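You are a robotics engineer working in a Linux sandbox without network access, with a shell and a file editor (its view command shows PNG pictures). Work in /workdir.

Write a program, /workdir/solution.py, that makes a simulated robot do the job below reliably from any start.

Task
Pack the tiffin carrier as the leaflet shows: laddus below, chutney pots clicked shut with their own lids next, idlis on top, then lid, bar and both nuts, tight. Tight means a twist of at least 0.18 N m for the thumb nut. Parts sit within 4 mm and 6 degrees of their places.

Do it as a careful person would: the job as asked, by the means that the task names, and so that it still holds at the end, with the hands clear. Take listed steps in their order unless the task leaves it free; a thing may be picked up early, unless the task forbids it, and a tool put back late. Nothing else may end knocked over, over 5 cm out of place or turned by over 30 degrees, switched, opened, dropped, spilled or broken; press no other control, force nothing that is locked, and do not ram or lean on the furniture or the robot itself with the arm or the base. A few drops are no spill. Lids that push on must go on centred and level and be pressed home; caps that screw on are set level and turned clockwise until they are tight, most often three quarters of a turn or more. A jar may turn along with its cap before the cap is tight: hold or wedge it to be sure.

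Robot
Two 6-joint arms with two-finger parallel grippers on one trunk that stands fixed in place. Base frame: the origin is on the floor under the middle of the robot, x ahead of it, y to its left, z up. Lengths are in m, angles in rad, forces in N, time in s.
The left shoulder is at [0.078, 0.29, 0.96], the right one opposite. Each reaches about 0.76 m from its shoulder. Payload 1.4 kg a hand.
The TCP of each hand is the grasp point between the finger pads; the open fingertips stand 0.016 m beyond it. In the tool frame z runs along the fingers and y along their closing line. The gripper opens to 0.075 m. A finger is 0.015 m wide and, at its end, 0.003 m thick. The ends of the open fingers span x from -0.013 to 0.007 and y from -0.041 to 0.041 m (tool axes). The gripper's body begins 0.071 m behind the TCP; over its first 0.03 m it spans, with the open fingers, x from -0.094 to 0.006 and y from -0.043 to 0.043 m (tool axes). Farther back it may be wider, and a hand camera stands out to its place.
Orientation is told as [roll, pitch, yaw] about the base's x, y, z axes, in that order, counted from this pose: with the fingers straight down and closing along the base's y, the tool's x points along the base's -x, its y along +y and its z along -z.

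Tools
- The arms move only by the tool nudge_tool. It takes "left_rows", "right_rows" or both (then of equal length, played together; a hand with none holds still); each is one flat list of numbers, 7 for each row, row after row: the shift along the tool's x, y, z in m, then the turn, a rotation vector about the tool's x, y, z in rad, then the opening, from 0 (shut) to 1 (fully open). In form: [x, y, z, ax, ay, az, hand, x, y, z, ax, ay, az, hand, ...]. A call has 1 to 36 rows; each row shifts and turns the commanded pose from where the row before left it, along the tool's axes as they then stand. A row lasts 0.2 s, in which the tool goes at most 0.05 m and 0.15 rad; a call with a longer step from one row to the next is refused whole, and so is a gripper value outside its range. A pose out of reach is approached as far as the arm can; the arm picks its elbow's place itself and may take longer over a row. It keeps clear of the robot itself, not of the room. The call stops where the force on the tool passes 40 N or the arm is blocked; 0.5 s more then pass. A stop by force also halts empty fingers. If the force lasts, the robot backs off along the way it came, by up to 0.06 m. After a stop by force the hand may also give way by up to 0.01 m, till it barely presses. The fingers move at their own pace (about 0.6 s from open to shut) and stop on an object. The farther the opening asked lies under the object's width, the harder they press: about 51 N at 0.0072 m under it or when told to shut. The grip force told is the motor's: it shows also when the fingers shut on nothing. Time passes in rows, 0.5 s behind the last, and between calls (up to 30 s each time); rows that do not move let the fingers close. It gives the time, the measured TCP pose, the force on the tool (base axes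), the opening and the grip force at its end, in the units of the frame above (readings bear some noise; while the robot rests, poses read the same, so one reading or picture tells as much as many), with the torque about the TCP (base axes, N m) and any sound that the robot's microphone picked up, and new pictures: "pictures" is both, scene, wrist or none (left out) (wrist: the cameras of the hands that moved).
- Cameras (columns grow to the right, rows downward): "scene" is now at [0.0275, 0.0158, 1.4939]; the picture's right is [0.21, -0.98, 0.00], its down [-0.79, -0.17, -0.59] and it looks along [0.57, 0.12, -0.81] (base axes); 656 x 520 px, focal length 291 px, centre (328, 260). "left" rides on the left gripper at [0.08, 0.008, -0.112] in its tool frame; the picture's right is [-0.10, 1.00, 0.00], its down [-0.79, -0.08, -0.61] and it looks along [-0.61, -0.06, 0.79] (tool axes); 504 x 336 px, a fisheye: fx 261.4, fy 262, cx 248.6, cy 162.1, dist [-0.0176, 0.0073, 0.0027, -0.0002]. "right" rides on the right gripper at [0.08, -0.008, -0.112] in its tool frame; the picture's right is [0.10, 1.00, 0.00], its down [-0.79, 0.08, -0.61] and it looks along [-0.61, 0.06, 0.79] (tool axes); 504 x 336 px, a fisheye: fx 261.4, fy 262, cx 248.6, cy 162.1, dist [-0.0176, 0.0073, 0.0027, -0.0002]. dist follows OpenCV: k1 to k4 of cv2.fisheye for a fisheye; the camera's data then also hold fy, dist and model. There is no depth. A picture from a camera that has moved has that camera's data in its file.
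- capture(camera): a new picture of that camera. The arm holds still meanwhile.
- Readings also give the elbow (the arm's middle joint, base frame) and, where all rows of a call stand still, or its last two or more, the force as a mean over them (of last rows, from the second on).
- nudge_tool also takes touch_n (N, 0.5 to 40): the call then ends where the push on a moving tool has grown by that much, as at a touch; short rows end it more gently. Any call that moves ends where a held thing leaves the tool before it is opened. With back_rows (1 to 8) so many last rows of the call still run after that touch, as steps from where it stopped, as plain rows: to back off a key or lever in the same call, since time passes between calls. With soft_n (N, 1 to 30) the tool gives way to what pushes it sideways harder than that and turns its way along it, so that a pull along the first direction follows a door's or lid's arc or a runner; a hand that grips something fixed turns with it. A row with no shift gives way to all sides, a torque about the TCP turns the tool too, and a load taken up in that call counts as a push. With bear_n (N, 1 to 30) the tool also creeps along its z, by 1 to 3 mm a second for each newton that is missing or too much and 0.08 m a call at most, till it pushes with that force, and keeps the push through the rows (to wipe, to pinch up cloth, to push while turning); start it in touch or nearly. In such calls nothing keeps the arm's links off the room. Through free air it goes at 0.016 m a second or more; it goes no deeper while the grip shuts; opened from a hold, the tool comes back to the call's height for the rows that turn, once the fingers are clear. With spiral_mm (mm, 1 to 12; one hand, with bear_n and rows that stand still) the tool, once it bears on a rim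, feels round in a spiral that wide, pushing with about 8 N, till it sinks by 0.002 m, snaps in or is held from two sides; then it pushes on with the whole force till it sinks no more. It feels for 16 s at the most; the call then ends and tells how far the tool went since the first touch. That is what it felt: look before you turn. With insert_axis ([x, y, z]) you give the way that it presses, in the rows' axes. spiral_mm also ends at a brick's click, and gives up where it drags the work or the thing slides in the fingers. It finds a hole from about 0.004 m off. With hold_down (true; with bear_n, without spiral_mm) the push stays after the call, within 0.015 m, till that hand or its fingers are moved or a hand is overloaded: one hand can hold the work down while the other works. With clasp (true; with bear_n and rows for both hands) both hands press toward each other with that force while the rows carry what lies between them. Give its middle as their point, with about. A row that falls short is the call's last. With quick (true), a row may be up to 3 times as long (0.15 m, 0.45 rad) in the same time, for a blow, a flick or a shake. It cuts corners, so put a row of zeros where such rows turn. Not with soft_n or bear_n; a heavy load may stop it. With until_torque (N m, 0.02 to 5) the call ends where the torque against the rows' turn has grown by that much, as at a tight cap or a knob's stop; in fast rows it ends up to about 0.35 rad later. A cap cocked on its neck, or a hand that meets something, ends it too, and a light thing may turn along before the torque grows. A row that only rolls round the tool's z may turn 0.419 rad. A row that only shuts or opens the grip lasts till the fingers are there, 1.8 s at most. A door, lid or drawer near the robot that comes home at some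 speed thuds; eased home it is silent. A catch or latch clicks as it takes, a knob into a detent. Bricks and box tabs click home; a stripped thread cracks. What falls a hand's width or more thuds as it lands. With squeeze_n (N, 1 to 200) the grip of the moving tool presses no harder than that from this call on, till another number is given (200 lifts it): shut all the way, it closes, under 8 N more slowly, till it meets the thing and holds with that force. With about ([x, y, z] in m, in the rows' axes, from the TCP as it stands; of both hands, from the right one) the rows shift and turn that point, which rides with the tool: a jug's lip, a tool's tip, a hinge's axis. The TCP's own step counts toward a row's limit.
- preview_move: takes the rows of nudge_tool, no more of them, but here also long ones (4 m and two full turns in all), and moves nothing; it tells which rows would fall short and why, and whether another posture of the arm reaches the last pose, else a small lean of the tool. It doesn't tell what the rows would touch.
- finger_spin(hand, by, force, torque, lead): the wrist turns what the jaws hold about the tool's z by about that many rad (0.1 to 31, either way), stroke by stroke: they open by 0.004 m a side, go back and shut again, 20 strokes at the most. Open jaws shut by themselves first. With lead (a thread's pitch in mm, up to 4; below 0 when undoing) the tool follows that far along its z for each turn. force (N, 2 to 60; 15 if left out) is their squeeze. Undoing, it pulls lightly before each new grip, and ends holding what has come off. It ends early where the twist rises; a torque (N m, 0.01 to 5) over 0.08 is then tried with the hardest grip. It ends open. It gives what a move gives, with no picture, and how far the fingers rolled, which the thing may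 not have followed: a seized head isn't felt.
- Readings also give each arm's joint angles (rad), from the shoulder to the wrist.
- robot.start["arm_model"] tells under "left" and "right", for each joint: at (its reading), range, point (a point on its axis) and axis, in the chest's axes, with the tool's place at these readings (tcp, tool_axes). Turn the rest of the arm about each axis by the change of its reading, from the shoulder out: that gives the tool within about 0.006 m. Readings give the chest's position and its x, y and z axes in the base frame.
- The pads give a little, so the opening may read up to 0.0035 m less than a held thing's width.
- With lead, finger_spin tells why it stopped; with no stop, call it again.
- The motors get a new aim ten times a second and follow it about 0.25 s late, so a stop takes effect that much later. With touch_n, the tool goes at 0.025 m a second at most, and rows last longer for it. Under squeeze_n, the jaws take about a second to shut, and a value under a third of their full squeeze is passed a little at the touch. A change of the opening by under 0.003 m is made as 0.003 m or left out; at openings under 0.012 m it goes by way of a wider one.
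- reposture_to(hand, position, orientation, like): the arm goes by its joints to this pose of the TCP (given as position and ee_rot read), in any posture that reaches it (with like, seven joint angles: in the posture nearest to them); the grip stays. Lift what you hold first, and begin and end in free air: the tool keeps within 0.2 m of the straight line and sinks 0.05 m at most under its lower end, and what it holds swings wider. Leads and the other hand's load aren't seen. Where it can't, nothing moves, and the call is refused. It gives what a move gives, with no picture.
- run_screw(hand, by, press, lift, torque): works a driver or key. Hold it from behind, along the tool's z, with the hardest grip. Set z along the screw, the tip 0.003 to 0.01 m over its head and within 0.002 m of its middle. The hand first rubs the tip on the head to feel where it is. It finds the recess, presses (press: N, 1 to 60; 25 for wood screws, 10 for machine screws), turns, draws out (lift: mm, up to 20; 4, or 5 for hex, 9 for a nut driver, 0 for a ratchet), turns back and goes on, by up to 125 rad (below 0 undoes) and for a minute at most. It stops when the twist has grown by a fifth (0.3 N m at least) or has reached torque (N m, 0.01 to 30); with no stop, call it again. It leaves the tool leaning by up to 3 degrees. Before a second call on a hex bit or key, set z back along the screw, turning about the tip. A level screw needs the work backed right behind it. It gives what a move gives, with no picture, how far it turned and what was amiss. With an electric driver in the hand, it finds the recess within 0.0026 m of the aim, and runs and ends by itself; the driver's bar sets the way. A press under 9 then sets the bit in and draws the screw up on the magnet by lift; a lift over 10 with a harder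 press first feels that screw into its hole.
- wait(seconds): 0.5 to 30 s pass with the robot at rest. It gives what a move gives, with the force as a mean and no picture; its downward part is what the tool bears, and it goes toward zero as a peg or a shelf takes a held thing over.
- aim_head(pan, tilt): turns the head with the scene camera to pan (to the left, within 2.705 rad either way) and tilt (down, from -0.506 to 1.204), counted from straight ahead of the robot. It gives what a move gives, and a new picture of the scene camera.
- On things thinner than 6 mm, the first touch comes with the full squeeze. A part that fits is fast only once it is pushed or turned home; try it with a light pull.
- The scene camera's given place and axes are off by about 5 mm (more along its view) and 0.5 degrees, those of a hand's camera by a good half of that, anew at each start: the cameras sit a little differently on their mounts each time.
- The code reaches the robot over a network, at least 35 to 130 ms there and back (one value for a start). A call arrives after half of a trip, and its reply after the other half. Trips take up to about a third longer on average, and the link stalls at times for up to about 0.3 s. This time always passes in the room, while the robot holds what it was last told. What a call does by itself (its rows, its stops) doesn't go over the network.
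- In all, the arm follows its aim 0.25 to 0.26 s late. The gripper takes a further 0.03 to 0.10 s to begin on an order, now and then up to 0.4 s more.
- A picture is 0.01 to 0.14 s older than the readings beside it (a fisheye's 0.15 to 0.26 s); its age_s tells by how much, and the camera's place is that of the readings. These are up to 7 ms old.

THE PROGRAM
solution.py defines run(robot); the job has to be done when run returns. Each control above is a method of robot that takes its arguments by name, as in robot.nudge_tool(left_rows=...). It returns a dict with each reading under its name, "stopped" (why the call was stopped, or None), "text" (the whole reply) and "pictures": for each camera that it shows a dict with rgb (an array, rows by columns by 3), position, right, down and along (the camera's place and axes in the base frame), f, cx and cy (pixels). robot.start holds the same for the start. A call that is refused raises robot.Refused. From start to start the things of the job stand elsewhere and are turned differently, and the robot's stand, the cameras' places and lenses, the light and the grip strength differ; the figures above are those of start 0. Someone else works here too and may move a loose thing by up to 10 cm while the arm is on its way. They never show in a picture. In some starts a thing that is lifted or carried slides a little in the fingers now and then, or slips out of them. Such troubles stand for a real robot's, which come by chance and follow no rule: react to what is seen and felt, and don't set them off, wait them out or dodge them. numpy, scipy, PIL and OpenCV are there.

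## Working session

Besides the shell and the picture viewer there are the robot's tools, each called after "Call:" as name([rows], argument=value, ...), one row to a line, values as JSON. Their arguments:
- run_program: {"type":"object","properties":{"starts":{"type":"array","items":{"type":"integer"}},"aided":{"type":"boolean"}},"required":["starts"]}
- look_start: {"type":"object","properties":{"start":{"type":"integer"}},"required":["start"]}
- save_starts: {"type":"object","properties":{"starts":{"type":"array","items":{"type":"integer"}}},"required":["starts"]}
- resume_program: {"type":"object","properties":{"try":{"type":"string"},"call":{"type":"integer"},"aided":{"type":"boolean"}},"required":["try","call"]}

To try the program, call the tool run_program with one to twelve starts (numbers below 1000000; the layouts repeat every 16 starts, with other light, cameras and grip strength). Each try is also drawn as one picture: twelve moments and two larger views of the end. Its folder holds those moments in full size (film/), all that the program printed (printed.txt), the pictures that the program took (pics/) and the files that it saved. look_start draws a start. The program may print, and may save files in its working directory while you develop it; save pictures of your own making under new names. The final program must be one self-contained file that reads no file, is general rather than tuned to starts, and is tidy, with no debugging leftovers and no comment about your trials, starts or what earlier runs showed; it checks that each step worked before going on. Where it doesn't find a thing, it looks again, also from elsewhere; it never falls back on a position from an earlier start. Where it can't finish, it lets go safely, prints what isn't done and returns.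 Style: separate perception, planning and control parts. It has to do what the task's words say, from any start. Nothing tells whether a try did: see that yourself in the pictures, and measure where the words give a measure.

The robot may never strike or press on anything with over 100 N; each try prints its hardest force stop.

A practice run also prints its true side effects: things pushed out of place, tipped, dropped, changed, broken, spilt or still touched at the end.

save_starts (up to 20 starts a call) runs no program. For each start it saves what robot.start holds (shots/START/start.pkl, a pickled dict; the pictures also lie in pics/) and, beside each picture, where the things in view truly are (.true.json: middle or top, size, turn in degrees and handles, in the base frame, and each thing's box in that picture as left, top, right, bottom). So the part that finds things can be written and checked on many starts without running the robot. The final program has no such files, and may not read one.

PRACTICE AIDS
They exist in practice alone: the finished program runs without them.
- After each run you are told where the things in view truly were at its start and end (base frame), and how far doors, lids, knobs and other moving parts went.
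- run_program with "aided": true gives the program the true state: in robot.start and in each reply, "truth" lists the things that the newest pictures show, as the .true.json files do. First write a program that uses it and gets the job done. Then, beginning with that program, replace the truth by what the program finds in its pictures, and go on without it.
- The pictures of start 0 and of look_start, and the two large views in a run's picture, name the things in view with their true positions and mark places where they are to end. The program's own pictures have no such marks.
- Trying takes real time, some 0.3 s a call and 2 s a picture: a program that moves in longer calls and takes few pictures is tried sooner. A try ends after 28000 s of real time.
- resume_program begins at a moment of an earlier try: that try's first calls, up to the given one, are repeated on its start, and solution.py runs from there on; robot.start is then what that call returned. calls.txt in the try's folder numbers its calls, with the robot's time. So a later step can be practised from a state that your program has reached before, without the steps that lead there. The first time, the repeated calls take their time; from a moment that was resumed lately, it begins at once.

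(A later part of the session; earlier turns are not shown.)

```bash
cd /workdir && cat src/b_arm.py src/c_parts.py
```

```text
# =====================================================================================
# Arm model: ideal kinematics, and the errors that lie between readings and real hand.
# =====================================================================================

JOINT_SLOTS = [0, 1, 3, 4, 5, 6]
MAX_OPENING = 0.075
FULL_SQUEEZE, LIGHT_SQUEEZE, SOFT_SQUEEZE = 200, 12, 3
FINGERTIP = np.array([[0.007, 0.0, 0.016], [-0.008, 0.0, 0.016]])


def read_pose(reply, hand):
    return hand_pose([*reply[hand + "_position"], *reply[hand + "_ee_rot"]])


def camera_pose(shot):
    axes = np.array([shot["right"], shot["down"], shot["along"]], float).T
    return pose(orthonormal(axes), shot["position"])


def finger_spheres():
    """Spheres (x, y, z, radius) that fill the finger on the tool's +y side when it is shut."""
    spheres = []
    for z in (14.5, 11, 7, 3, -2, -7, -12, -18, -25, -33, -42, -54):
        r = np.interp(z, (-65, -50, -12, 16), (11, 10.5, 3, 1.5))
        back = np.interp(z, (-45, -32, 16), (-88, -55, -8)) + 1.2 * r
        count = int((7.5 - r - back) / max(5, 1.3 * r)) + 2
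        spheres += [(x, r, z, r) for x in np.linspace(back, 7.5 - r, count)]
    spheres += [(x, 17, -60, 5) for x in np.linspace(-84, 4, 12)]
    return np.array(spheres) / 1000


FINGER = finger_spheres()
PALM = np.vstack([grid(np.linspace(-78, -10, 5), np.linspace(-29, 29, 4), [-82], [17]),
                  grid(np.linspace(-88, 0, 12), [-39, 39], [-72, -94], [6]),
                  grid([-88, 0], np.linspace(-32, 32, 9), [-72, -94], [6]),
                  grid([-44], [0], [-110, -130, -150], [31])]) / 1000
CAMERA_BOOM = np.vstack([grid(np.linspace(-10, 65, 7), [0], [-126], [10]), [[85, 0, -122, 23]]]) / 1000


def hand_spheres(opening):
    """The gripper and its camera, in the tool frame."""
    finger = FINGER + [0, opening / 2, 0, 0]
    return np.vstack([finger, finger * [1, -1, 1, 1], PALM, CAMERA_BOOM])


def carried(T, spheres):
    """Spheres after a move by a pose, or by each of a stack of poses."""
    centres = spheres[:, :3] @ np.swapaxes(T[..., :3, :3], -1, -2) + T[..., None, :3, 3]
    return np.concatenate([centres, np.broadcast_to(spheres[:, 3:], centres.shape[:-1] + (1,))], -1)


class Kinematics:
    """Closed-form kinematics of a yaw-pitch-pitch-pitch-yaw-roll arm; works on stacks."""

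    def __init__(self, start, hand):
        model = start["arm_model"][hand]
        chest = np.array(start["chest position"], float)
        points = np.array(model["point"])[JOINT_SLOTS] + chest
        axes = unit(np.array(model["axis"])[JOINT_SLOTS])
        tool = pose(orthonormal(np.array(model["tool_axes"]).T), np.array(model["tcp"]) + chest)
        self.limits = np.array(model["range"])[JOINT_SLOTS]
        self.shoulder = np.r_[points[0, :2], points[1, 2]]
        wrist = points[4] + axes[4] * ((points[5] - points[4]) @ axes[4])
        self.links = [np.linalg.norm(b - a) for a, b in
                      zip([self.shoulder, *points[1:4]], [*points[1:4], wrist])]
        self.wrist = apply(inverse(tool), wrist) * [1, 0, 1]
        self.sign, self.zero = np.ones(6), np.zeros(6)
        ideal = self.solve(tool)
        self.sign = np.sign((self.chain(ideal)[2] * axes).sum(1))
        self.zero = ideal - self.sign * np.array(model["at"])[JOINT_SLOTS]

    def chain(self, q):
        """Tool pose, and a point and the direction of each joint's axis."""
        c = np.asarray(q) * self.sign + self.zero
        swing = about(2, c[..., 0])
        upper, fore, wrist = (swing @ about(1, c[..., 1:k].sum(-1)) for k in (2, 3, 4))
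        p1 = self.shoulder + self.links[0] * swing[..., 0]
        p2 = p1 + self.links[1] * upper[..., 2]
        p3 = p2 + self.links[2] * fore[..., 0]
        p4 = p3 - self.links[3] * wrist[..., 2]
        R = wrist @ about(0, c[..., 4]) @ about(2, c[..., 5])
        T = np.zeros(c.shape[:-1] + (4, 4))
        T[..., :3, :3] = R @ FINGERS_DOWN
        T[..., :3, 3] = p4 - T[..., :3, :3] @ self.wrist
        T[..., 3, 3] = 1
        points = np.stack([0 * p1 + self.shoulder, p1, p2, p3, p4, p4], -2)
        axes = np.stack([swing[..., 2]] + [swing[..., 1]] * 3 + [wrist[..., 0], R[..., 2]], -2)
        return T, points, axes * self.sign[:, None]

    def tool(self, q):
        return self.chain(q)[0]

    def solve(self, T):
        """Joint angles for a tool pose; NaN where it is out of reach."""
        w = T[..., :3, 3] + T[..., :3, :3] @ self.wrist - self.shoulder
        c0 = np.arctan2(w[..., 1], w[..., 0])
        M = about(2, -c0) @ T[..., :3, :3] @ FINGERS_DOWN
        c4 = np.arcsin(np.clip(-M[..., 1, 2], -1, 1))
        c5 = np.arctan2(M[..., 1, 0], M[..., 1, 1])
        pitch = np.arctan2(M[..., 0, 2], M[..., 2, 2])
        ahead = np.hypot(w[..., 0], w[..., 1]) - self.links[0] + self.links[3] * np.sin(pitch)
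        up = w[..., 2] + self.links[3] * np.cos(pitch)
        a, b, d = self.links[1], self.links[2], np.hypot(ahead, up)
        with np.errstate(invalid="ignore"):
            c1 = np.arctan2(ahead, up) - np.arccos((a * a + d * d - b * b) / (2 * a * d))
        fore = np.arctan2(a * np.cos(c1) - up, ahead - a * np.sin(c1))
        c = np.stack([c0, c1, fore - c1, pitch - fore, c4, c5], -1)
        return (c - self.zero) * self.sign

    def slack(self, q):
        """Least distance of any joint from its end, the stretched elbow included."""
        room = np.minimum(q - self.limits[:, 0], self.limits[:, 1] - q).min(-1)
        bend = q[..., 2] * self.sign[2] + self.zero[2] + np.pi / 2
        return np.nan_to_num(np.minimum(room, (bend - 0.3) / 3), nan=-1.0)

    def weight_torques(self, q):
        """Rough torque of the links' weight about each joint."""
        T, P, A = self.chain(q)
        hand = T[..., :3, 3] + T[..., :3, :3] @ [-0.04, 0.0, -0.09]
        middles = np.concatenate([(P[..., :5, :] + P[..., 1:, :]) / 2, hand[..., None, :]], -2)
        weights = 9.81 * np.array([0.0, 1.2, 1.0, 0.45, 0.4, 0.9])
        borne = np.triu(np.tile(weights, (6, 1)))
        lever = borne @ middles - borne.sum(1)[:, None] * P
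        return (np.cross(lever, -EZ) * A).sum(-1)


class ArmModel:
    """Where the hand and its camera really are, given the readings and learnt errors."""

    OFFSET, BASE, SAG, PLAY, DRIFT, MOUNT = (slice(6 * i, 6 * i + 6) for i in range(6))
    USUAL = np.r_[np.zeros(12), 0.0, 0.0006, 0.0005, 0.005, 0.005, 0.0,
                  0.0025, 0.0, 0.0, 0.0005, 0.002, 0.001, np.zeros(12)]
    DRIFT_SPREAD = np.array([0.0005] * 3 + [0.0016] * 3)
    SPREAD = np.r_[0.015, 0.02, 0.02, 0.05, 0.04, 0.05,
                   0.012, 0.008, 0.008, 0.015, 0.025, 0.015,
                   0.0, 0.001, 0.0015, 0.005, 0.005, 0.0,
                   0.0015, 0.0005, 0.0005, 0.001, 0.001, 0.001,
                   DRIFT_SPREAD,
                   0.003, 0.003, 0.003, 0.004, 0.004, 0.004]

    def __init__(self, start, hand):
        self.hand = hand
        self.kin = Kinematics(start, hand)
        self.errors = self.USUAL.copy()
        self.side = np.zeros(6)
        self.q = np.array(start[hand + "_joint angles"])[JOINT_SLOTS]
        self.read(start)
        self.stated_mount = inverse(read_pose(start, hand)) @ camera_pose(start["pictures"][hand])

    def read(self, reply, way=()):
        """Takes new readings; way lists joint angles that were passed since the last."""
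        q = np.array(reply[self.hand + "_joint angles"])[JOINT_SLOTS]
        T, P, A = self.kin.chain(q)
        told = read_pose(reply, self.hand)
        J = np.vstack([np.cross(A, T[:3, 3] - P).T / 1e-4, A.T / 4e-4, np.eye(6) / 8e-4])
        miss = np.r_[(told[:3, 3] - T[:3, 3]) / 1e-4, turn_vector(told[:3, :3] @ T[:3, :3].T) / 4e-4, np.zeros(6)]
        for passed in [*way, q + np.linalg.lstsq(J, miss, rcond=None)[0]]:
            self.side = self.side_after(self.side, passed - self.q)
            self.q = passed
        self.opening = float(reply[self.hand + "_grip_width"])

    def side_after(self, side, step):
        """Which flank of its play each joint lies on (-1 to 1) after a step."""
        return np.clip(side + step / np.maximum(self.errors[self.PLAY], 0.001), -1, 1)

    def base(self):
        at = pose(p=self.kin.shoulder)
        return at @ small_move(self.errors[self.BASE]) @ inverse(at)

    def bend(self, q, side):
        e = self.errors
        return e[self.OFFSET] + e[self.SAG] * self.kin.weight_torques(q) - e[self.PLAY] * side

    def tool(self, q=None):
        q = self.q if q is None else q
        return self.base() @ self.kin.tool(q + self.bend(q, self.side)) @ small_move(self.errors[self.DRIFT])

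    def mount(self):
        return self.stated_mount @ small_move(self.errors[self.MOUNT])

    def camera(self):
        return self.tool() @ self.mount()

    def solve(self, T, side=0.0):
        """Readings at which the real hand is at T."""
        links = self.kin.solve(inverse(self.base()) @ T @ inverse(small_move(self.errors[self.DRIFT])))
        return links - self.bend(links - self.errors[self.OFFSET], side)

    def slack(self, T):
        return self.kin.slack(self.solve(T))

    def link_spheres(self, q):
        """Spheres that fill the arm from its shoulder to its wrist."""
        P = apply(self.base(), self.kin.chain(q + self.errors[self.OFFSET])[1])
        ahead = unit(np.cross(P[..., 4, :] - P[..., 3, :], np.cross(P[..., 2, :] - P[..., 1, :],
                                                                    P[..., 3, :] - P[..., 2, :])))
        centres = [P[..., j, :] + t * (P[..., j + 1, :] - P[..., j, :]) for j in (1, 2) for t in np.arange(6) / 6]
        centres += [P[..., 3, :], P[..., 4, :], P[..., 4, :] + 0.045 * ahead]
        radii = np.array([0.055] * 7 + [0.045] * 6 + [0.038, 0.032])
        centres = np.stack(centres, -2)
        return np.concatenate([centres, np.broadcast_to(radii[:, None], centres.shape[:-1] + (1,))], -1)

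    def spheres(self):
        return np.vstack([carried(self.tool(), hand_spheres(self.opening)), self.link_spheres(self.q)])

    def sensitivity(self):
        """How the real hand moves (base axes) with each of the errors."""
        _, P, A = self.kin.chain(self.q + self.bend(self.q, self.side))
        joints = adjoint(self.base()) @ np.vstack([np.cross(P, A).T, A.T])
        return np.hstack([joints, adjoint(pose(p=self.kin.shoulder)), joints * self.kin.weight_torques(self.q),
                          -joints * self.side, adjoint(self.tool()), np.zeros((6, 6))])


# =====================================================================================
# The parts. Each has its origin in the middle of its underside and its x along the
# line of the rods. An outline is a list of edges: points, directions along the edge,
# outward directions, and the shade in which the part stands out from what lies behind.
# Its bulk is a list of upright cans: x, y, inner radius, outer radius, bottom, top.
# =====================================================================================

TABLE_Z = 0.74
TRAY_HALF_X, TRAY_HALF_Y, TRAY_RIM, TRAY_FLOOR = 0.160, 0.155, 0.0146, 0.004
ROD_X, ROD_R, ROD_TOP, THREAD_START = 0.0685, 0.0029, 0.181, 0.161
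PLATE_R, PLATE_H, LUG_X, LUG_Y = 0.0603, 0.0088, 0.079, 0.012
TIN_R, TIN_H, TIN_WALL, TIN_FLOOR, TIN_FOOT, DIVIDER_H = 0.0586, 0.0477, 0.002, 0.006, 0.003, 0.017
EAR_R, HOLE_R, EAR_H, TIN_EAR_Z, LID_EAR_Z = 0.0088, 0.0035, 0.003, 0.044, 0.0063
LID_R, LID_EDGE, KNOB_R, KNOB_TOP = 0.0587, 0.0041, 0.0169, 0.0185
LADDU_R, LADDU_CUP = 0.0168, 0.002
IDLI_R, IDLI_H = 0.0192, 0.023
POT_R, POT_FOOT, POT_H, SEAT_X, SEAT_R, SEAT_H = 0.0215, 0.0207, 0.027, 0.027, 0.024, 0.009
CAP_R, CAP_H = 0.0246, 0.0092
BAR_X, BAR_Y, BAR_TOP, BAR_HOLE_R = 0.0788, 0.0104, 0.0145, 0.0036
HANDLE_X, HANDLE_R, HANDLE_Z, STAY_X = 0.021, 0.007, 0.048, 0.024
NUT_R, NUT_H, BORE_R = 0.0129, 0.0147, 0.003
TIN_STEP, FOOD_RING = 0.045, 0.0323
TILTS = np.arange(0.0, 0.95, 0.1)       # how far the fingers may lean away from the arm


def ring(centre, radius, shade, count, arc=(0.0, 2 * np.pi), out=1):
    a = arc[0] + (arc[1] - arc[0]) * (np.arange(count) + 0.5) / count
    return centre + radius * heading(a), heading(a + np.pi / 2), out * heading(a), shade


def line(a, b, out, shade, count):
    a, b = np.asarray(a, float), np.asarray(b, float)
    t = (np.arange(count)[:, None] + 0.5) / count
    return a + t * (b - a), np.tile(unit(b - a), (count, 1)), np.tile(unit(out), (count, 1)), shade


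def cylinder_sides(eye, a, b, radius, shade, count):
    """The two straight edges of a cylinder's silhouette."""
    axis = unit(b - a)
    toward = eye - a - axis * ((eye - a) @ axis)
    cosine = min(radius / np.linalg.norm(toward), 1.0)
    outs = [cosine * unit(toward) + s * np.sqrt(1 - cosine ** 2) * np.cross(axis, unit(toward)) for s in (1, -1)]
    return [line(a + radius * out, b + radius * out, out, shade, count) for out in outs]


def rounded(eye, radius, height, shade, count, arc=np.pi):
    """Silhouette of a ball, or of a disc with a round edge, up to an angle either side of its top."""
    centre = EZ * height / 2
    view = unit(eye - centre)
    side = unit(np.cross(EZ + 0.001 * EX, view))
    a = arc * (2 * np.arange(count)[:, None] + 1 - count) / count
    out = np.cos(a) * np.cross(view, side) + np.sin(a) * side
    for _ in range(3):
        points = centre + (radius - height / 2) * unit(out * [1, 1, 0]) + height / 2 * out
        rays = unit(eye - points)
        out = unit(out - rays * (out * rays).sum(1, keepdims=True))
    return points, np.cross(rays, out), out, shade


def ear_edges(z):
    edges = []
    for a in (0.0, np.pi):
        centre = ROD_X * heading(a) + EZ * z
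        edges += [ring(centre, EAR_R, "shiny", 18, (a - 2.2, a + 2.2)), ring(centre, HOLE_R, "shiny", 10, out=-1)]
    return edges


def rim_edges(radius, z):
    return [ring(EZ * z, radius, "steel", 36, (a + 0.2, a + np.pi - 0.2)) for a in (0.0, np.pi)]


def pinches(c, inset, lowest=0.002):
    """Hand poses (rows of coordinates) with the pads on a point, this far from the fingers' ends."""
    T = hand_pose(c) @ pose(p=[0.4 * inset - 0.0005, 0, inset - FINGERTIP[0, 2]])
    T[:, 2, 3] += np.maximum(lowest - carried(T, np.c_[FINGERTIP, [0, 0]])[..., 2].min(1), 0)
    return T


def upright_pinches(z, inset, lowest=0.002, rolls=(0.0,)):
    return pinches(grid([0], [0], [z], rolls, -TILTS, [0]), inset, lowest)


class Part:
    name = ""
    period = None       # turn after which the part looks the same; None if it is round
    radius = 0.0
    height = 0.0
    face = 0.0          # height at which it shows as a patch of its colour
    colour = "grey"
    weight = 0.0
    width = 0.0         # between the fingers
    squeeze = FULL_SQUEEZE
    spare = 0.014       # by how much the fingers stand wider on their way to it
    release = 0.0045    # and when they leave it

    def __repr__(self):
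        return self.name

    def turns(self):
        """The turns after which it looks the same."""
        return np.array([flat_pose(0, 0, 0, a) for a in np.arange(0, 2 * np.pi - 0.01, self.period or np.pi / 12)])

    def holds(self):
        """Poses of a hand that holds it, but for those turns."""
        raise NotImplementedError

    def fittings(self):
        """Further cans that a hand must keep off."""
        return []

    def outline(self, eye):
        raise NotImplementedError

    def cans(self):
        return [(0, 0, 0, self.radius, 0, self.height)]


class Tray(Part):
    name, period, radius, height, colour = "tray", np.pi, TRAY_HALF_X, TRAY_RIM, "purple"

    def outline(self, eye):
        x, y, z, c = TRAY_HALF_X, TRAY_HALF_Y, TRAY_RIM, 0.025
        return ([line((s * x, c - y, z), (s * x, y - c, z), s * EX, "purple", 24) for s in (1, -1)]
                + [line((c - x, s * y, z), (x - c, s * y, z), s * EY, "purple", 24) for s in (1, -1)])

    def cans(self):
        return []


class Frame(Part):
    name, period, radius, height, face = "frame", np.pi, PLATE_R, PLATE_H, PLATE_H
    width, spare, release, weight = 2 * ROD_R, 0.024, 0.016, 4.6

    def fittings(self):
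        return [(s * ROD_X, 0, 0, ROD_R + 0.004, 0, ROD_TOP + 0.002) for s in (1, -1)]

    def holds(self):
        return pinches(grid([ROD_X], [0], [0.145], [0], -TILTS[1::2], np.arange(24) * np.pi / 12), 0.010)

    def outline(self, eye):
        edges = [ring(EZ * PLATE_H, PLATE_R, "steel", 30, (a + 0.3, a + np.pi - 0.3)) for a in (0.0, np.pi)]
        for s in (1, -1):
            near, end, foot = (np.array([s * x, 0, PLATE_H]) for x in (PLATE_R + 0.003, LUG_X, ROD_X))
            edges.append(line(end - 0.009 * EY, end + 0.009 * EY, s * EX, "steel", 5))
            edges += [line(near + t * LUG_Y * EY, end + t * LUG_Y * EY, t * EY, "steel", 5) for t in (1, -1)]
            thread, tip = (foot + EZ * (z - PLATE_H) for z in (THREAD_START, ROD_TOP))
            edges += cylinder_sides(eye, thread + 0.002 * EZ, tip - 0.002 * EZ, ROD_R, "steel", 8)
            edges.append(ring(tip, 0.7 * ROD_R, "steel", 3, bearing(foot - eye) + np.array([-0.6, 0.6])))
        return edges

    def cans(self):
        return ([(0, 0, 0, PLATE_R, 0, PLATE_H)]
                + [(s * ROD_X, 0, 0, r, 0, z) for s in (1, -1) for r, z in ((LUG_Y, PLATE_H), (ROD_R, ROD_TOP))])


class Tin(Part):
    name, period, radius, height, face = "tin", np.pi, TIN_R, TIN_H, TIN_H
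    width, release, weight, hole = 0.004, 0.008, 0.8, TIN_EAR_Z - EAR_H

    def holds(self):
        a, side, tilt = grid(np.radians(np.arange(60, 121, 10)), [1, -1], TILTS).T
        wall = (TIN_R - TIN_WALL) * heading(a) + EZ * (TIN_H - 0.014)
        return pinches(np.c_[wall, 0 * a, -tilt, a + side * np.pi / 2], 0.006)

    def outline(self, eye):
        return rim_edges(TIN_R, TIN_H) + ear_edges(TIN_EAR_Z)

    def cans(self):
        return ([(0, 0, TIN_R - TIN_WALL, TIN_R, 0, TIN_H), (0, 0, 0, TIN_R, 0, TIN_FLOOR)]
                + [(s * ROD_X, 0, HOLE_R, EAR_R, TIN_EAR_Z - EAR_H, TIN_EAR_Z) for s in (1, -1)])


class DividedTin(Tin):
    name = "divided tin"

    def fittings(self):
        return [(*xy, 0, 0.0015, 0, DIVIDER_H) for t in np.linspace(-0.054, 0.054, 28) for xy in ((t, 0), (0, t))]


class PotTin(Tin):
    name = "pot tin"


class Lid(Part):
    name, period, radius, height, face = "lid", np.pi, LID_R, KNOB_TOP, LID_EDGE
    width, release, weight, hole = 2 * KNOB_R, 0.010, 0.5, LID_EAR_Z - EAR_H

    def holds(self):
        return pinches(grid([0], [0], [0.013], [0], -TILTS, np.arange(12) * np.pi / 12), 0.003, 0.0085)

    def outline(self, eye):
        return rim_edges(LID_R, LID_EDGE) + ear_edges(LID_EAR_Z)

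    def cans(self):
        return ([(0, 0, 0, LID_R, 0, LID_EDGE), (0, 0, 0, KNOB_R, 0, KNOB_TOP)]
                + [(s * ROD_X, 0, HOLE_R, EAR_R, LID_EAR_Z - EAR_H, LID_EAR_Z) for s in (1, -1)])


class Laddu(Part):
    name, radius, height, face, colour = "laddu", LADDU_R, 2 * LADDU_R, LADDU_R, "orange"
    width, squeeze = 2 * LADDU_R, SOFT_SQUEEZE

    def holds(self):
        return upright_pinches(LADDU_R, 0.003, rolls=(-0.1, 0.0, 0.1))

    def outline(self, eye):
        return [rounded(eye, LADDU_R, 2 * LADDU_R, "orange", 32)]

    def cans(self):
        return [(0, 0, 0, LADDU_R * r, 0, LADDU_R * (1 + h)) for r, h in ((1, 0.4), (0.85, 0.75), (0.55, 1))]


class Idli(Part):
    name, radius, height, face, colour = "idli", IDLI_R, IDLI_H, IDLI_H / 2, "white"
    width, squeeze = 2 * IDLI_R, SOFT_SQUEEZE

    def holds(self):
        return upright_pinches(IDLI_H / 2, 0.003, rolls=(-0.14, 0.0, 0.14))

    def outline(self, eye):
        return [rounded(eye, IDLI_R, IDLI_H, "pale", 30, 2.3)]

    def cans(self):
        return [(0, 0, 0, IDLI_R, 0, 0.7 * IDLI_H), (0, 0, 0, 0.75 * IDLI_R, 0, IDLI_H)]


class Pot(Part):
    radius, height, face = POT_R, POT_H, POT_H / 2
    width, squeeze, spare = 2 * POT_R, LIGHT_SQUEEZE, 0.012

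    def __init__(self, colour):
        self.name, self.colour = colour + " pot", colour

    def holds(self):
        return upright_pinches(POT_H - 0.008, 0.005)

    def outline(self, eye):
        a = bearing(eye)
        return [ring(EZ * POT_H, POT_R, self.colour, 22, (a + 1.7, a + 2 * np.pi - 1.7)),
                ring(EZ * 0.0, POT_FOOT, self.colour, 18, (a - 1.35, a + 1.35))]


class Cap(Part):
    radius, height, face = CAP_R, CAP_H, CAP_H / 2
    width, squeeze, spare = 2 * CAP_R, LIGHT_SQUEEZE, 0.011

    def __init__(self, colour):
        self.name, self.colour = colour + " pot lid", colour

    def holds(self):
        return upright_pinches(0.005, 0.003, 0.0015)

    def outline(self, eye):
        return [ring(EZ * CAP_H, CAP_R, self.colour, 40)]


class Bar(Part):
    name, period, radius, height, face = "bar", np.pi, BAR_Y, BAR_TOP, BAR_TOP
    width, release, weight, hole = 0.052, 0.010, 0.5, 0.0

    def holds(self):
        return pinches(grid([0], [0], [HANDLE_Z - 0.004], [0], -TILTS, [np.pi / 2]), 0.008)

    def outline(self, eye):
        x, y, z = BAR_X, BAR_Y, BAR_TOP
        edges = [line((-x, s * y, z), (x, s * y, z), s * EY, "steel", 24) for s in (1, -1)]
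        edges += [line((s * x, -y, z), (s * x, y, z), s * EX, "steel", 8) for s in (1, -1)]
        edges += [ring(np.array([s * ROD_X, 0, z]), BAR_HOLE_R, "dark", 10) for s in (1, -1)]
        ends = [np.array([s * 0.8 * HANDLE_X, 0, HANDLE_Z]) for s in (1, -1)]
        return edges + cylinder_sides(eye, *ends, HANDLE_R, "dark", 8)

    def cans(self):
        return ([(x, 0, 0, BAR_Y, 0, BAR_TOP) for x in np.linspace(-ROD_X, ROD_X, 9)]
                + [(x, 0, 0, HANDLE_R, HANDLE_Z - HANDLE_R, HANDLE_Z + HANDLE_R) for x in np.linspace(-0.018, 0.018, 5)])


class Nut(Part):
    name, radius, height, face, colour = "nut", NUT_R, NUT_H, NUT_H / 2, "black"
    width, hole = 2 * NUT_R, 0.0

    def holds(self):
        return upright_pinches(0.007, 0.003, 0.003)

    def outline(self, eye):
        a = bearing(eye)
        return [ring(EZ * NUT_H, NUT_R, "steel", 22, (a + 1.3, a + 2 * np.pi - 1.3)),
                ring(EZ * NUT_H, BORE_R, "dark", 10), ring(EZ * 0.0, NUT_R, "dark", 10, (a - 1.2, a + 1.2))]
```

```bash
cd /workdir && cat src/f_plan.py src/g_control.py
```

```text
# =====================================================================================
# Planning: room for the hand, ways between poses, viewpoints, and how to hold things.
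# A hand pose is planned as x, y, z, roll, pitch, yaw (see hand_pose).
# =====================================================================================

AMPLE_ROOM = 0.03
HOVER = 0.035           # a hand stops this far above a thing to look at it
ARM_LENGTH = 0.3        # weighs a turn of the hand against a shift
TRUNK_FRONT, TRUNK_TOP = 0.10, 1.0
SIDE_ROOM = {"left": 0.25, "right": 0.10}   # how far past the outer edge of the trays an arm may swing
BACK_ROOM = 0.07                            # and how far past their far edge


def spheres_round(cans):
    """Small spheres along the lower and upper edges of cans."""
    rings = [ring(np.array([x, y, z]), r - 0.002, "", max(6, int(r / 0.0016)))[0]
             for x, y, _, r, bottom, top in cans for z in {bottom + 0.002, max(top - 0.002, bottom + 0.002)}]
    points = np.vstack(rings)
    return np.c_[points, np.full(len(points), 0.002)]


def distance_to_cans(spheres, cans):
    """Least gap between each set of spheres and the cans, which count as standing on the table."""
    flat = np.float32(spheres.reshape(-1, 4))
    gaps = np.full(len(flat), AMPLE_ROOM, np.float32)
    index = np.arange(len(flat))
    x, y, z, r = flat.T
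    for cx, cy, inner, outer, _, top in np.float32(cans[np.argsort(-cans[:, 5])]):
        low = z - r < top + AMPLE_ROOM
        if not low.all():
            index, x, y, z, r = (a[low] for a in (index, x, y, z, r))
        rho = np.sqrt((x - cx) ** 2 + (y - cy) ** 2)
        near = np.flatnonzero(rho - r < outer + AMPLE_ROOM)
        side = np.maximum(rho[near] - outer, inner - rho[near] if inner > 0 else -1)
        above = z[near] - top
        here = np.hypot(np.maximum(side, 0), np.maximum(above, 0)) + np.minimum(np.maximum(side, above), 0) - r[near]
        gaps[index[near]] = np.minimum(gaps[index[near]], here)
    return gaps.reshape(spheres.shape[:-1]).min(-1)


def screened(points, eye, spheres):
    """Which points lie behind a sphere, seen from the eye."""
    rays, centres = unit(points - eye), spheres[:, :3] - eye
    along = np.clip(rays @ centres.T, 0, np.linalg.norm(points - eye, axis=1)[:, None])
    return ((centres ** 2).sum(1) - 2 * along * (rays @ centres.T) + along ** 2 < (spheres[:, 3] + 0.004) ** 2).any(1)


def path_length(way):
    steps = np.diff(way, axis=-2)
    return np.maximum(np.linalg.norm(steps[..., :3], axis=-1), ARM_LENGTH * np.linalg.norm(steps[..., 3:], axis=-1))


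def subdivided(way, parts):
    t = (np.arange(parts) / parts)[:, None]
    legs = way[..., :-1, None, :] * (1 - t) + way[..., 1:, None, :] * t
    return np.concatenate([legs.reshape(way.shape[:-2] + (-1, 6)), way[..., -1:, :]], -2)


class Goal:
    """A place for a thing, on another thing or else in the base frame; it is reached from this far above."""

    def __init__(self, base, offset, lift, cost=0.0):
        self.base, self.offset, self.lift, self.cost = base, offset, lift, cost

    @property
    def pose(self):
        return self.base.pose @ self.offset if self.base else self.offset

    def moved(self, by):
        return Goal(self.base, self.offset @ by, self.lift, self.cost)

    def above(self, height):
        return self.pose @ pose(p=EZ * height)


class Planner:
    def __init__(self, world):
        self.world = world
        self.unknown_top = TABLE_Z + ROD_TOP     # things not found yet may stand this high
        self.dice = np.random.default_rng(0)

    def load(self, hand):
        """Spheres round what the hand holds, in its tool frame."""
        held = [thing for thing in self.world.things if thing.holder == hand]
        return np.vstack([np.zeros((0, 4))] + [carried(t.pose, spheres_round(t.part.cans())) for t in held])

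    def obstacles(self, hand, without=()):
        world = self.world
        without = [*without] + [thing for thing in world.things if thing.holder == hand]
        cans = [world.cans(without)] + [placed_cans(thing.part.fittings(), thing.pose) for thing in world.things
                                        if thing.packed and thing not in without]
        x, y = np.linspace(-1, 1, 21) * (TRAY_HALF_X - 0.006), np.linspace(-1, 1, 21) * (TRAY_HALF_Y - 0.006)
        rim = np.vstack([grid(x, y[[0, -1]], [0]), grid(x[[0, -1]], y, [0])])
        for tray in world.all(Tray):
            cans.append(np.c_[apply(tray.pose, rim)[:, :2], np.tile([0, 0.008, 0, TABLE_Z + TRAY_RIM - 0.004], (len(rim), 1))])
        cans.append([[*arm.kin.shoulder[:2], 0, 0.055, 0, 1.05] for arm in world.arms.values()])
        return np.vstack(cans)

    def room(self, hand, T, opening, cans, load=np.zeros((0, 4))):
        """For each of a stack of hand poses: the least gap to anything, and the joints' slack."""
        arm = self.world.arms[hand]
        q = arm.solve(T)
        slack, gaps = arm.kin.slack(q), np.full(T.shape[:-2], -AMPLE_ROOM)
        reached = slack > -0.2
        own = carried(T[reached], np.vstack([hand_spheres(opening), load]))
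        links = arm.link_spheres(q[reached])
        lowest = (own[..., 2] - own[..., 3]).min(-1)
        over_table = lowest - self.unknown_top
        over_table = np.where((self.unknown_top > TABLE_Z) | (over_table < 0), over_table, 3 * over_table)
        trunk = (np.maximum(own[..., 0] - TRUNK_FRONT, own[..., 2] - TRUNK_TOP) - own[..., 3]).min(-1)
        whole = np.concatenate([own[:, ::6], own[:, -len(load) - 12:], links], 1)
        gaps[reached] = np.min([distance_to_cans(own, cans), distance_to_cans(links[:, 9:], cans), over_table, trunk,
                                self.inside_bounds(whole), self.from_other_arm(hand, whole)], 0)
        return gaps, slack

    def inside_bounds(self, spheres):
        trays = np.array([tray.pose[:2, 3] for tray in self.world.all(Tray)])
        if len(trays) < 2:
            return np.full(len(spheres), AMPLE_ROOM)
        x, y, z, r = np.moveaxis(spheres, -1, 0)
        left = trays[:, 1].max() + TRAY_HALF_Y + SIDE_ROOM["left"] - y
        right = y - (trays[:, 1].min() - TRAY_HALF_Y - SIDE_ROOM["right"])
        back = trays[:, 0].max() + TRAY_HALF_X + BACK_ROOM - x
        return (np.minimum(np.minimum(left, right), back) - r).min(-1) + 0.02

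    def from_other_arm(self, hand, spheres):
        other = self.world.arms[other_hand(hand)].spheres()
        other = np.vstack([other[:-30:5], other[-30:]])
        gaps = np.full(len(spheres), AMPLE_ROOM)
        near = np.flatnonzero(np.abs(spheres[..., 1, None] - np.percentile(other[:, 1], [0, 50, 100])).min((1, 2)) < 0.14)
        for chunk in np.array_split(near, len(near) // 200 + 1):
            part = spheres[chunk]
            squares = ((part[..., :3] ** 2).sum(-1)[..., None] + (other[:, :3] ** 2).sum(-1)
                       - 2 * part[..., :3] @ other[:, :3].T)
            gaps[chunk] = (np.sqrt(np.abs(squares)) - part[..., 3:] - other[:, 3]).min((1, 2), initial=1.0) - 0.01
        return gaps

    def route(self, hand, goal, opening):
        """Corners of a clear way from where the hand is to the goal; a load is kept about level."""
        ends = np.array([hand_coordinates(self.world.arms[hand].tool()), hand_coordinates(goal)])
        cans, load = self.obstacles(hand), self.load(hand)
        end_gaps, end_slack = self.room(hand, hand_pose(ends), opening, cans, load)
        if end_slack[1] < -0.02:
            raise Setback(f"the {hand} hand cannot reach that far")
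        end_slack = np.maximum(end_slack, -0.05)

        def fault(ways, parts):
            poses = subdivided(ways, parts)
            gaps, slack = self.room(hand, hand_pose(poses), opening, cans, load)
            away = [np.linalg.norm(poses[..., :3] - end[:3], axis=-1) for end in ends]
            wanted = np.minimum(np.minimum(*(g - 0.002 + 0.2 * d for g, d in zip(end_gaps, away))), 0.018)
            return np.maximum((wanted - gaps).max(-1), 0) + 0.4 * np.maximum(min(0.06, *end_slack) - 0.005 - slack.min(-1), 0)

        if fault(ends[None], 30)[0] == 0:
            return ends
        middle = ends + [[0.15], [-0.15]] * (ends[1] - ends[0]) + [0, 0, 0.03, 0, 0, 0]
        spread = np.tile([0.06, 0.05, 0.05, 0.0, 0.05 if len(load) else 0.2, 0.3], (2, 1))
        best, least = None, np.inf
        for round_ in range(9):
            corners = middle + spread * self.dice.normal(size=(50, 2, 6)) * self.dice.uniform(0.2, 1.2, (50, 1, 1))
            ways = np.concatenate([np.tile(ends[:1], (50, 1, 1)), corners, np.tile(ends[1:], (50, 1, 1))], 1)
            faults = fault(ways, 10)
            costs = 40 * faults + path_length(ways).sum(-1)
            order = np.argsort(costs)
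            if costs[order[0]] < least:
                best, least, left_over = ways[order[0]], costs[order[0]], faults[order[0]]
            if left_over == 0 and round_ >= 1:
                break
            middle, spread = (best[1:3] + corners[order[:5]].mean(0)) / 2, spread * 0.85
        if left_over > 0.008:
            raise Setback(f"the {hand} hand finds no clear way")
        return best

    def timed(self, hand, way, opening, pace):
        """One pose for each row: slow where there is little room and toward the ends."""
        dense = subdivided(way, 24)
        along = np.r_[0, np.cumsum(path_length(dense))]
        gaps = self.room(hand, hand_pose(dense), opening, self.obstacles(hand), self.load(hand))[0]
        limits = np.clip(gaps, min(0.006, pace), pace)
        limits = (limits + 0.4 * np.abs(along[:, None] - along)).min(1)
        marks = [0.0]
        while marks[-1] < along[-1]:
            ease = min(0.004 + 0.7 * marks[-1], 0.0012 + 0.55 * (along[-1] - marks[-1]))
            marks.append(min(marks[-1] + min(np.interp(marks[-1], along, limits), ease), along[-1]))
        return hand_pose(np.array([np.interp(marks[1:] or [0.0], along, column) for column in dense.T]).T)

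    def poses_facing(self, hand, point, distances, opening, n=1200):
        """Hand poses with room round them, drawn at random, from which its camera looks toward a point."""
        arm, draw = self.world.arms[hand], self.dice.uniform
        outward = bearing(point - arm.kin.shoulder)
        R = (about(2, outward + draw(-0.4, 0.4, n)) @ about(1, -draw(-0.2, 0.6, n))
             @ about(0, draw(-0.25, 0.25, n)) @ about(2, draw(-1.3, 1.3, n)) @ FINGERS_DOWN)
        rays = unit([-0.33, 0, 0.94]) * draw(*distances, (n, 1))
        T = np.tile(np.eye(4), (n, 1, 1))
        T[:, :3, :3] = R
        T[:, :3, 3] = point - (R @ (arm.mount()[:3, 3] + rays)[..., None])[..., 0]
        T = T[(arm.slack(T) > 0.1) & ((R @ unit(rays)[..., None])[:, 2, 0] < -0.35)]
        return T[self.room(hand, T, opening, self.obstacles(hand), self.load(hand))[0] > 0.025]

    def clearest(self, hand, T, things, opening):
        """Of a stack of hand poses, the one with room round it from which most of these things show."""
        world, arm = self.world, self.world.arms[hand]
        gaps, slack = self.room(hand, T, opening, self.obstacles(hand), self.load(hand))
        held = [thing for thing in world.things if thing.holder == hand]

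        def shown(tool):
            camera, count = tool @ arm.mount(), 0
            spheres = carried(tool, hand_spheres(opening)[:-len(CAMERA_BOOM)])
            cans = np.vstack([world.cans(held)] + [placed_cans(thing.part.cans(), tool @ thing.pose) for thing in held])
            for thing in things:
                points = apply(thing.pose, joined(thing.part.outline(apply(inverse(thing.pose), camera[:3, 3])))[0])
                count += ((np.abs(unit(apply(inverse(camera), points))[:, :2]) < (0.75, 0.55)).all(1)
                          & ~screened(points, camera[:3, 3], spheres) & ~hidden(points, camera[:3, 3], cans, -0.0007)).sum()
            return count

        return max(T[(gaps > 0.012) & (slack > 0.05)], key=shown, default=None)

    def viewpoints(self, hand, point, distances, count, opening=MAX_OPENING):
        """Hand poses, as unlike each other as may be, from which its camera has a point in plain view."""
        arm, T = self.world.arms[hand], self.poses_facing(hand, point, distances, opening)
        if len(T) == 0:
            return []
        q = arm.solve(T) * [2, 2, 2, 1.5, 1.5, 0.7]
        chosen = [np.linalg.norm(q - np.median(q, 0), axis=1).argmin()]
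        while len(chosen) < count:
            chosen.append(np.linalg.norm(q[:, None] - q[chosen], axis=2).min(1).argmax())
        tour = chosen[:1]
        while set(chosen) - set(tour):
            tour.append(min(set(chosen) - set(tour), key=lambda i: np.linalg.norm(q[i] - q[tour[-1]])))
        return list(T[tour])

    def ease(self, hand, T, opening, cans, lift):
        """How well poses suit the hand, as a gap in m: room round it, and reach there and lifted."""
        arm = self.world.arms[hand]
        raised = T.copy()
        raised[..., 2, 3] += lift
        q = arm.solve(T)
        ease = 0.1 * np.minimum(arm.kin.slack(q), arm.slack(raised) + 0.02) - 0.001
        fit = ease > 0
        ease[fit] = np.minimum(ease[fit], self.room(hand, T[fit], opening, cans)[0])
        awkward = 0.0003 * np.nan_to_num(4 * q[..., 4] ** 2 + q[..., 5] ** 2) + 0.014 * (1 + T[..., 2, 2])
        return np.minimum(ease, 0.009 + 0.1 * ease) - awkward * np.clip(ease / 0.01, 0.2, 1.0)

    def goal_ease(self, hand, part, goal, holds, without=()):
        """Ease of each hold at a goal, for each turn of the part."""
        T = goal.pose @ part.turns()[:, None] @ holds
        return self.ease(hand, T, part.width + part.release, self.obstacles(hand, without), goal.lift) - goal.cost

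    def best_hold(self, hand, things, goals):
        """The ease, the thing and the hold (in its frame) that suit the hand best for one of the goals."""
        part, choices = things[0].part, []
        holds, turns = part.holds(), part.turns()
        at_goal = np.max([self.goal_ease(hand, part, goal, holds, things).max(0) for goal in goals], 0)
        for thing in things:
            at_start = self.ease(hand, thing.pose @ turns[:, None] @ holds, part.width + part.spare,
                                 self.obstacles(hand, [thing]), HOVER)
            ease = -0.003 * np.logaddexp(-at_start.max(0) / 0.003, -at_goal / 0.003)
            best = ease.argmax()
            choices.append((ease[best], thing, turns[at_start[:, best].argmax()] @ holds[best]))
        return max(choices, key=lambda choice: choice[0])

    def best_push(self, hand, top, without):
        """The pose of the shut hand that has its fingertips' corner on a point, to push it down."""
        T = hand_pose(grid([top[0]], [top[1]], [top[2]], [0], [-0.2, -0.3, -0.4], np.arange(24) * np.pi / 12))
        T = T @ pose(p=-FINGERTIP[0])
        return T[self.ease(hand, T, 0.0, self.obstacles(hand, without), HOVER).argmax()]

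    def best_goal(self, hand, thing, goals):
        """The goal for a held thing, and its turn there, that suit the hand best."""
        ease = np.array([self.goal_ease(hand, thing.part, goal, inverse(thing.pose)[None])[:, 0] for goal in goals])
        i, j = np.unravel_index(ease.argmax(), ease.shape)
        return goals[i].moved(thing.part.turns()[j])
# =====================================================================================
# Control. The joints are soft and stick: long moves lead each joint by its friction,
# and the last millimetre is made with short pulses.
# =====================================================================================

STIFFNESS = np.array([80.0, 80.0, 80.0, 10.0, 10.0, 10.0])
LAG = np.array([0.0, 0.0, 0.0, 0.08, 0.08, 0.08])
ROW_TIME, MOST_ROWS = 0.2, 36
JOINT_SETS = grid(*[[0, 1]] * 6)[1:]


class Friction:
    """Learns for each joint how far its aim must lead it: a bias, and a band to either side."""

    def __init__(self, kin):
        self.kin = kin
        self.state = np.zeros((6, 2))
        self.doubt = np.tile(np.eye(2) * 0.005 ** 2, (6, 1, 1))
        self.stick = np.zeros((6, 3))       # what a pulse needs on top of that, by its direction

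    def band(self, q):
        torques = np.abs(self.kin.weight_torques(q))
        return np.array([0.008, 0.005, 0.010, 0.019, 0.019, 0.015]) + torques * [0, 0.0022, 0.001, 0.004, 0.004, 0]

    def lead(self, q, side):
        return self.state[:, 0] + side * (self.band(q) + self.state[:, 1])

    def pulse(self, q, step):
        side = np.sign(step)
        return self.lead(q, 1.1 * side) + side * self.stick[np.arange(6), side.astype(int)] + step / 0.9

    def learn_move(self, q, side, lead, travel):
        self.doubt += np.diag([(0.0003 + 0.002 * travel) ** 2, (0.0002 + 0.0015 * travel) ** 2])
        self.stick *= np.exp(-20 * travel)
        H = np.stack([np.ones(6), side], 1)
        spread = np.einsum("jab,jb->ja", self.doubt, H)
        gain = spread / ((spread * H).sum(1) + 0.002 ** 2)[:, None] * np.abs(side)[:, None]
        self.state += gain * np.clip(lead - self.lead(q, side), -0.008, 0.008)[:, None]
        self.doubt -= gain[:, :, None] * spread[:, None, :]

    def learn_pulse(self, step, moved):
        side = np.sign(step)
        short = side * (step - moved)
        short = np.where(side * moved < 0.4 * np.abs(step), np.maximum(short, 0.0025), short)
        index = np.arange(6), side.astype(int)
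        self.stick[index] = np.clip(self.stick[index] + 0.55 * np.abs(side) * np.clip(short, -0.006, 0.006), -0.012, 0.014)


class Tolerance:
    """How exactly a point that rides with the hand is to be placed."""

    def __init__(self, across, height, lean, yaw):
        self.limits = np.array([across, across, height, lean, lean, yaw])

    def error(self, at, goal, point):
        shift = apply(goal, point) - apply(at, point)
        return np.r_[shift, turn_vector(goal[:3, :3] @ at[:3, :3].T)] / self.limits


class Hand:
    def __init__(self, robot, world, planner, name):
        self.robot, self.world, self.planner, self.name = robot, world, planner, name
        self.arm = world.arms[name]
        self.friction = Friction(self.arm.kin)
        self.aim = self.arm.q       # joint angles of the commanded pose
        self.in_step = False        # whether aim is known to be what the robot was told
        self.opening = MAX_OPENING  # as commanded
        self.squeeze = FULL_SQUEEZE
        self.reply = robot.start
        self.way_out = None         # height to which the hand must rise before it goes anywhere else

    @property
    def at(self):
        return self.arm.tool()

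    @property
    def width(self):
        return self.arm.opening

    @property
    def held(self):
        return next((thing for thing in self.world.things if thing.holder == self.name), None)

    # ---- calls ----

    def take_readings(self, reply, way=()):
        self.reply = reply
        for name, arm in self.world.arms.items():
            arm.read(reply, way if name == self.name else ())

    def synchronise(self):
        """Makes the commanded pose a known one: where the hand is."""
        T = self.arm.kin.tool(self.arm.q)
        c = [float(v) for v in hand_coordinates(T)]
        self.aim = self.arm.q
        try:
            self.take_readings(self.robot.reposture_to(hand=self.name, position=c[:3], orientation=c[3:],
                                                       like=[float(v) for v in np.insert(self.arm.q, 2, 0.0)]))
            self.in_step = True
        except self.robot.Refused:
            self.in_step = False

    def send(self, aims, way=(), **options):
        """Plays joint aims, one a row. Raises a Setback if the robot stops short."""
        limits, rows, last = self.arm.kin.limits, [], self.aim
        for aim in np.clip(aims, limits[:, 0] + 0.003, limits[:, 1] - 0.003):
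            distance, angle = gap(*self.arm.kin.tool(np.array([last, aim])))
            count = int(max(distance / 0.046, angle / 0.138)) + 1
            between = np.linspace(last, aim, count + 1)
            T = self.arm.kin.tool(between)
            rows += [(move_of(inverse(T[i]) @ T[i + 1]), between[i + 1]) for i in range(count)]
            last = aim
        batches = np.array_split(np.arange(len(rows)), (len(rows) - 1) // MOST_ROWS + 1)
        for batch in batches:
            flat = [float(v) for i in batch for v in (*rows[i][0], self.opening / MAX_OPENING)]
            reply = self.robot.nudge_tool(**{self.name + "_rows": flat}, **options)
            stopped = reply["stopped"] or ("commanded pose is now" in reply["text"] and "it fell short")
            self.take_readings(reply, way if batch is batches[-1] and not stopped else ())
            self.aim = rows[batch[-1]][1]
            if stopped:
                self.aim, self.in_step = self.arm.q, False
                raise Stopped(f"the {self.name} hand was stopped: {stopped}")
            if self.held and not self.grips(self.held.part):
                raise Setback(f"the {self.held} slipped out of the {self.name} hand")

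    # ---- moves ----

    def exert(self, q, force, point):
        """Lead of the joints with which a point of the hand pushes with a force."""
        T, P, A = self.arm.kin.chain(q)
        lever = (T[..., :3, :3] @ point + T[..., :3, 3])[..., None, :] - P
        return (np.cross(lever, force) * A).sum(-1) / STIFFNESS

    def bearing_load(self, q):
        """Lead of the joints that carries what the hand holds."""
        thing = self.held
        return self.exert(q, thing.part.weight * EZ, thing.pose[:3, 3]) if thing else 0 * q

    def relaxed(self, q):
        """The aim at which no joint strains against its friction."""
        return q + self.friction.lead(q, 0) + self.bearing_load(q)

    def follow(self, poses, free=True):
        """Takes the real hand through poses, one a row; free says that it touches nothing."""
        arm, way, flank = self.arm, [self.arm.q], self.arm.side
        for T in poses:
            flank = arm.side_after(flank, arm.solve(T, flank) - way[-1])
            way.append(arm.solve(T, flank))
            if arm.kin.slack(way[-1]) < -0.07:
                raise Setback(f"the {self.name} hand cannot reach that far")
        self.follow_joints(np.array(way), free)

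    def follow_joints(self, way, free=True):
        way = np.vstack([way, way[-1], way[-1]])
        way[1:-1] = (way[:-2] + 2 * way[1:-1] + way[2:]) / 4
        steps, sides = np.diff(way, axis=0), [np.zeros(6)]
        for before, step in zip([steps[0], *steps], steps):
            turning = (before * sides[-1] > 0.003) & (step * sides[-1] < 0)
            sides.append(np.clip(sides[-1] + np.where(turning, 0, step / 0.0015), -1, 1))
        way, sides = way[1:], np.array(sides[1:])
        aims = way + self.friction.lead(way, sides) + self.bearing_load(way) + LAG * steps / ROW_TIME
        before = self.arm.q
        self.send(np.vstack([aims, aims[-1], self.relaxed(way[-1])]), way[:-4])
        steady = (np.abs(sides[-7:].sum(0)) == len(sides[-7:])) & (np.abs(steps[-8:].sum(0)) > 0.006) & free
        self.friction.learn_move(self.arm.q, sides[-1] * steady, aims[-1] - self.bearing_load(way[-1]) - self.arm.q,
                                 min(np.linalg.norm(way[-1] - before), 1.0))

    def go(self, goal, pace=0.028):
        """Goes to a pose by a clear way."""
        if not self.in_step:
            self.synchronise()
        opening = max(self.width, self.opening)
        self.follow(self.planner.timed(self.name, self.planner.route(self.name, goal, opening), opening, pace))

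    def straight(self, goal, pace=0.012, free=True):
        way = np.array([hand_coordinates(self.at), hand_coordinates(goal)])
        self.follow(self.planner.timed(self.name, way, self.width, pace), free)

    def dip(self, depth, point):
        """Lowers a point of the hand by the shoulder alone, so that the other joints stay where they are."""
        T, P, A = self.arm.kin.chain(self.arm.q)
        step = -depth / np.cross(A[1], apply(T, point) - P[1])[2]
        self.follow_joints(self.arm.q + np.linspace(0, step, int(abs(depth) / 0.002) + 2)[:, None] * np.eye(6)[1], False)

    def pulse(self, step):
        """Moves joints by a few mrad; those whose step is zero stay put."""
        before = self.arm.q
        aim = before + self.friction.pulse(before, step) + self.bearing_load(before)
        self.send([aim, aim, self.relaxed(before + step)])
        self.friction.learn_pulse(step, self.arm.q - before)

    def best_step(self, error, tolerance, point):
        """The pulse that leaves the least error, seeing that each joint that moves adds scatter."""
        arm = self.arm
        T, P, A = arm.kin.chain(arm.q)
        J = np.vstack([np.cross(A, apply(T, point) - P).T, A.T]) / tolerance.limits[:, None]
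        weights = (J ** 2).sum(0)
        Js = J * JOINT_SETS[:, None, :]
        steps = np.linalg.solve(Js.transpose(0, 2, 1) @ Js + np.diag(0.02 * weights), (error @ Js)[..., None])[..., 0]
        costs = (((error - steps @ J.T) ** 2).sum(1) + (weights * (0.0007 ** 2 * JOINT_SETS + (0.25 * steps) ** 2)).sum(1))
        step = np.clip(steps[costs.argmin()], -0.015, 0.015)
        return step + (arm.side_after(arm.side, np.sign(step)) - arm.side) * arm.errors[ArmModel.PLAY]

    def settle(self, goal, tolerance, point=np.zeros(3), tries=12):
        """Corrects the pose till a point of the hand is within the tolerance."""
        stick, stuck = self.friction.stick.copy(), 0
        while True:
            error = tolerance.error(self.at, goal, point)
            if max(np.hypot(*error[:2]), *np.abs(error[2:])) < 1:
                return True
            if stuck == 2:
                self.friction.stick = stick
            if stuck == 2 or tries == 0:
                return False
            self.pulse(self.best_step(error, tolerance, point))
            left, tries = np.linalg.norm(tolerance.error(self.at, goal, point)), tries - 1
            stuck = stuck + 1 if left > max(0.8 * np.linalg.norm(error), 3) else 0

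    def set_grip(self, opening, squeeze=FULL_SQUEEZE):
        if not self.in_step:
            self.synchronise()
        self.opening = float(np.clip(opening, 0.0, MAX_OPENING))
        options = {} if squeeze == self.squeeze else {"squeeze_n": squeeze}
        self.squeeze = squeeze
        self.send([self.aim] * 2, **options)

    def look(self, tries=1):
        picture = self.world.develop(self.name, self.robot.capture(camera=self.name)["pictures"][self.name])
        self.world.observe(picture, tries)
        return picture

    # ---- holding ----

    def bringing(self, T):
        """The pose of the hand that brings what it holds to T."""
        return T @ inverse(self.held.pose)

    def grips(self, part):
        return max(part.width - 0.006, 0.4 * part.width) < self.width < part.width + 0.004

    def shut_on(self, thing, hold):
        """Shuts the fingers, which draws the thing to their middle."""
        self.set_grip(0.0, thing.part.squeeze)
        if not self.grips(thing.part):
            raise Setback(f"the {self.name} hand did not get hold of the {thing}")
        self.world.hand_over(thing, self.name)
        thing.pose = shifted(thing.pose, -EY * (thing.pose @ hold)[1, 3])
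        self.world.loosen([thing], np.array([0.0004, 0.001, 0.0004, 0.03, 0.015, 0.03]), self.at)

    def let_go(self):
        thing = self.held
        self.world.hand_over(thing, None)
        self.send([self.relaxed(self.arm.q)])
        self.set_grip(max(self.width, thing.part.width) + thing.part.release, self.squeeze)

    def rise(self, height):
        self.straight(shifted(self.at, EZ * height))

    def come_out(self):
        """Rises from where the hand has reached into."""
        if not self.in_step:
            self.synchronise()
        if self.way_out is not None:
            self.rise(max(self.way_out - self.at[2, 3], 0.003))
            self.way_out = None

    def press(self, force, point):
        """Pushes down with a point of the hand and eases off again; tells whether there was a click."""
        q = self.arm.q
        leads = np.array([self.exert(q, -EZ * force * share, point) for share in (0.15, 0.3, 0.5, 0.7, 0.85, 1, 1, 1, 0.6, 0.3, 0)])
        self.send(self.relaxed(q) + leads)
        return "click" in self.reply["text"]
```

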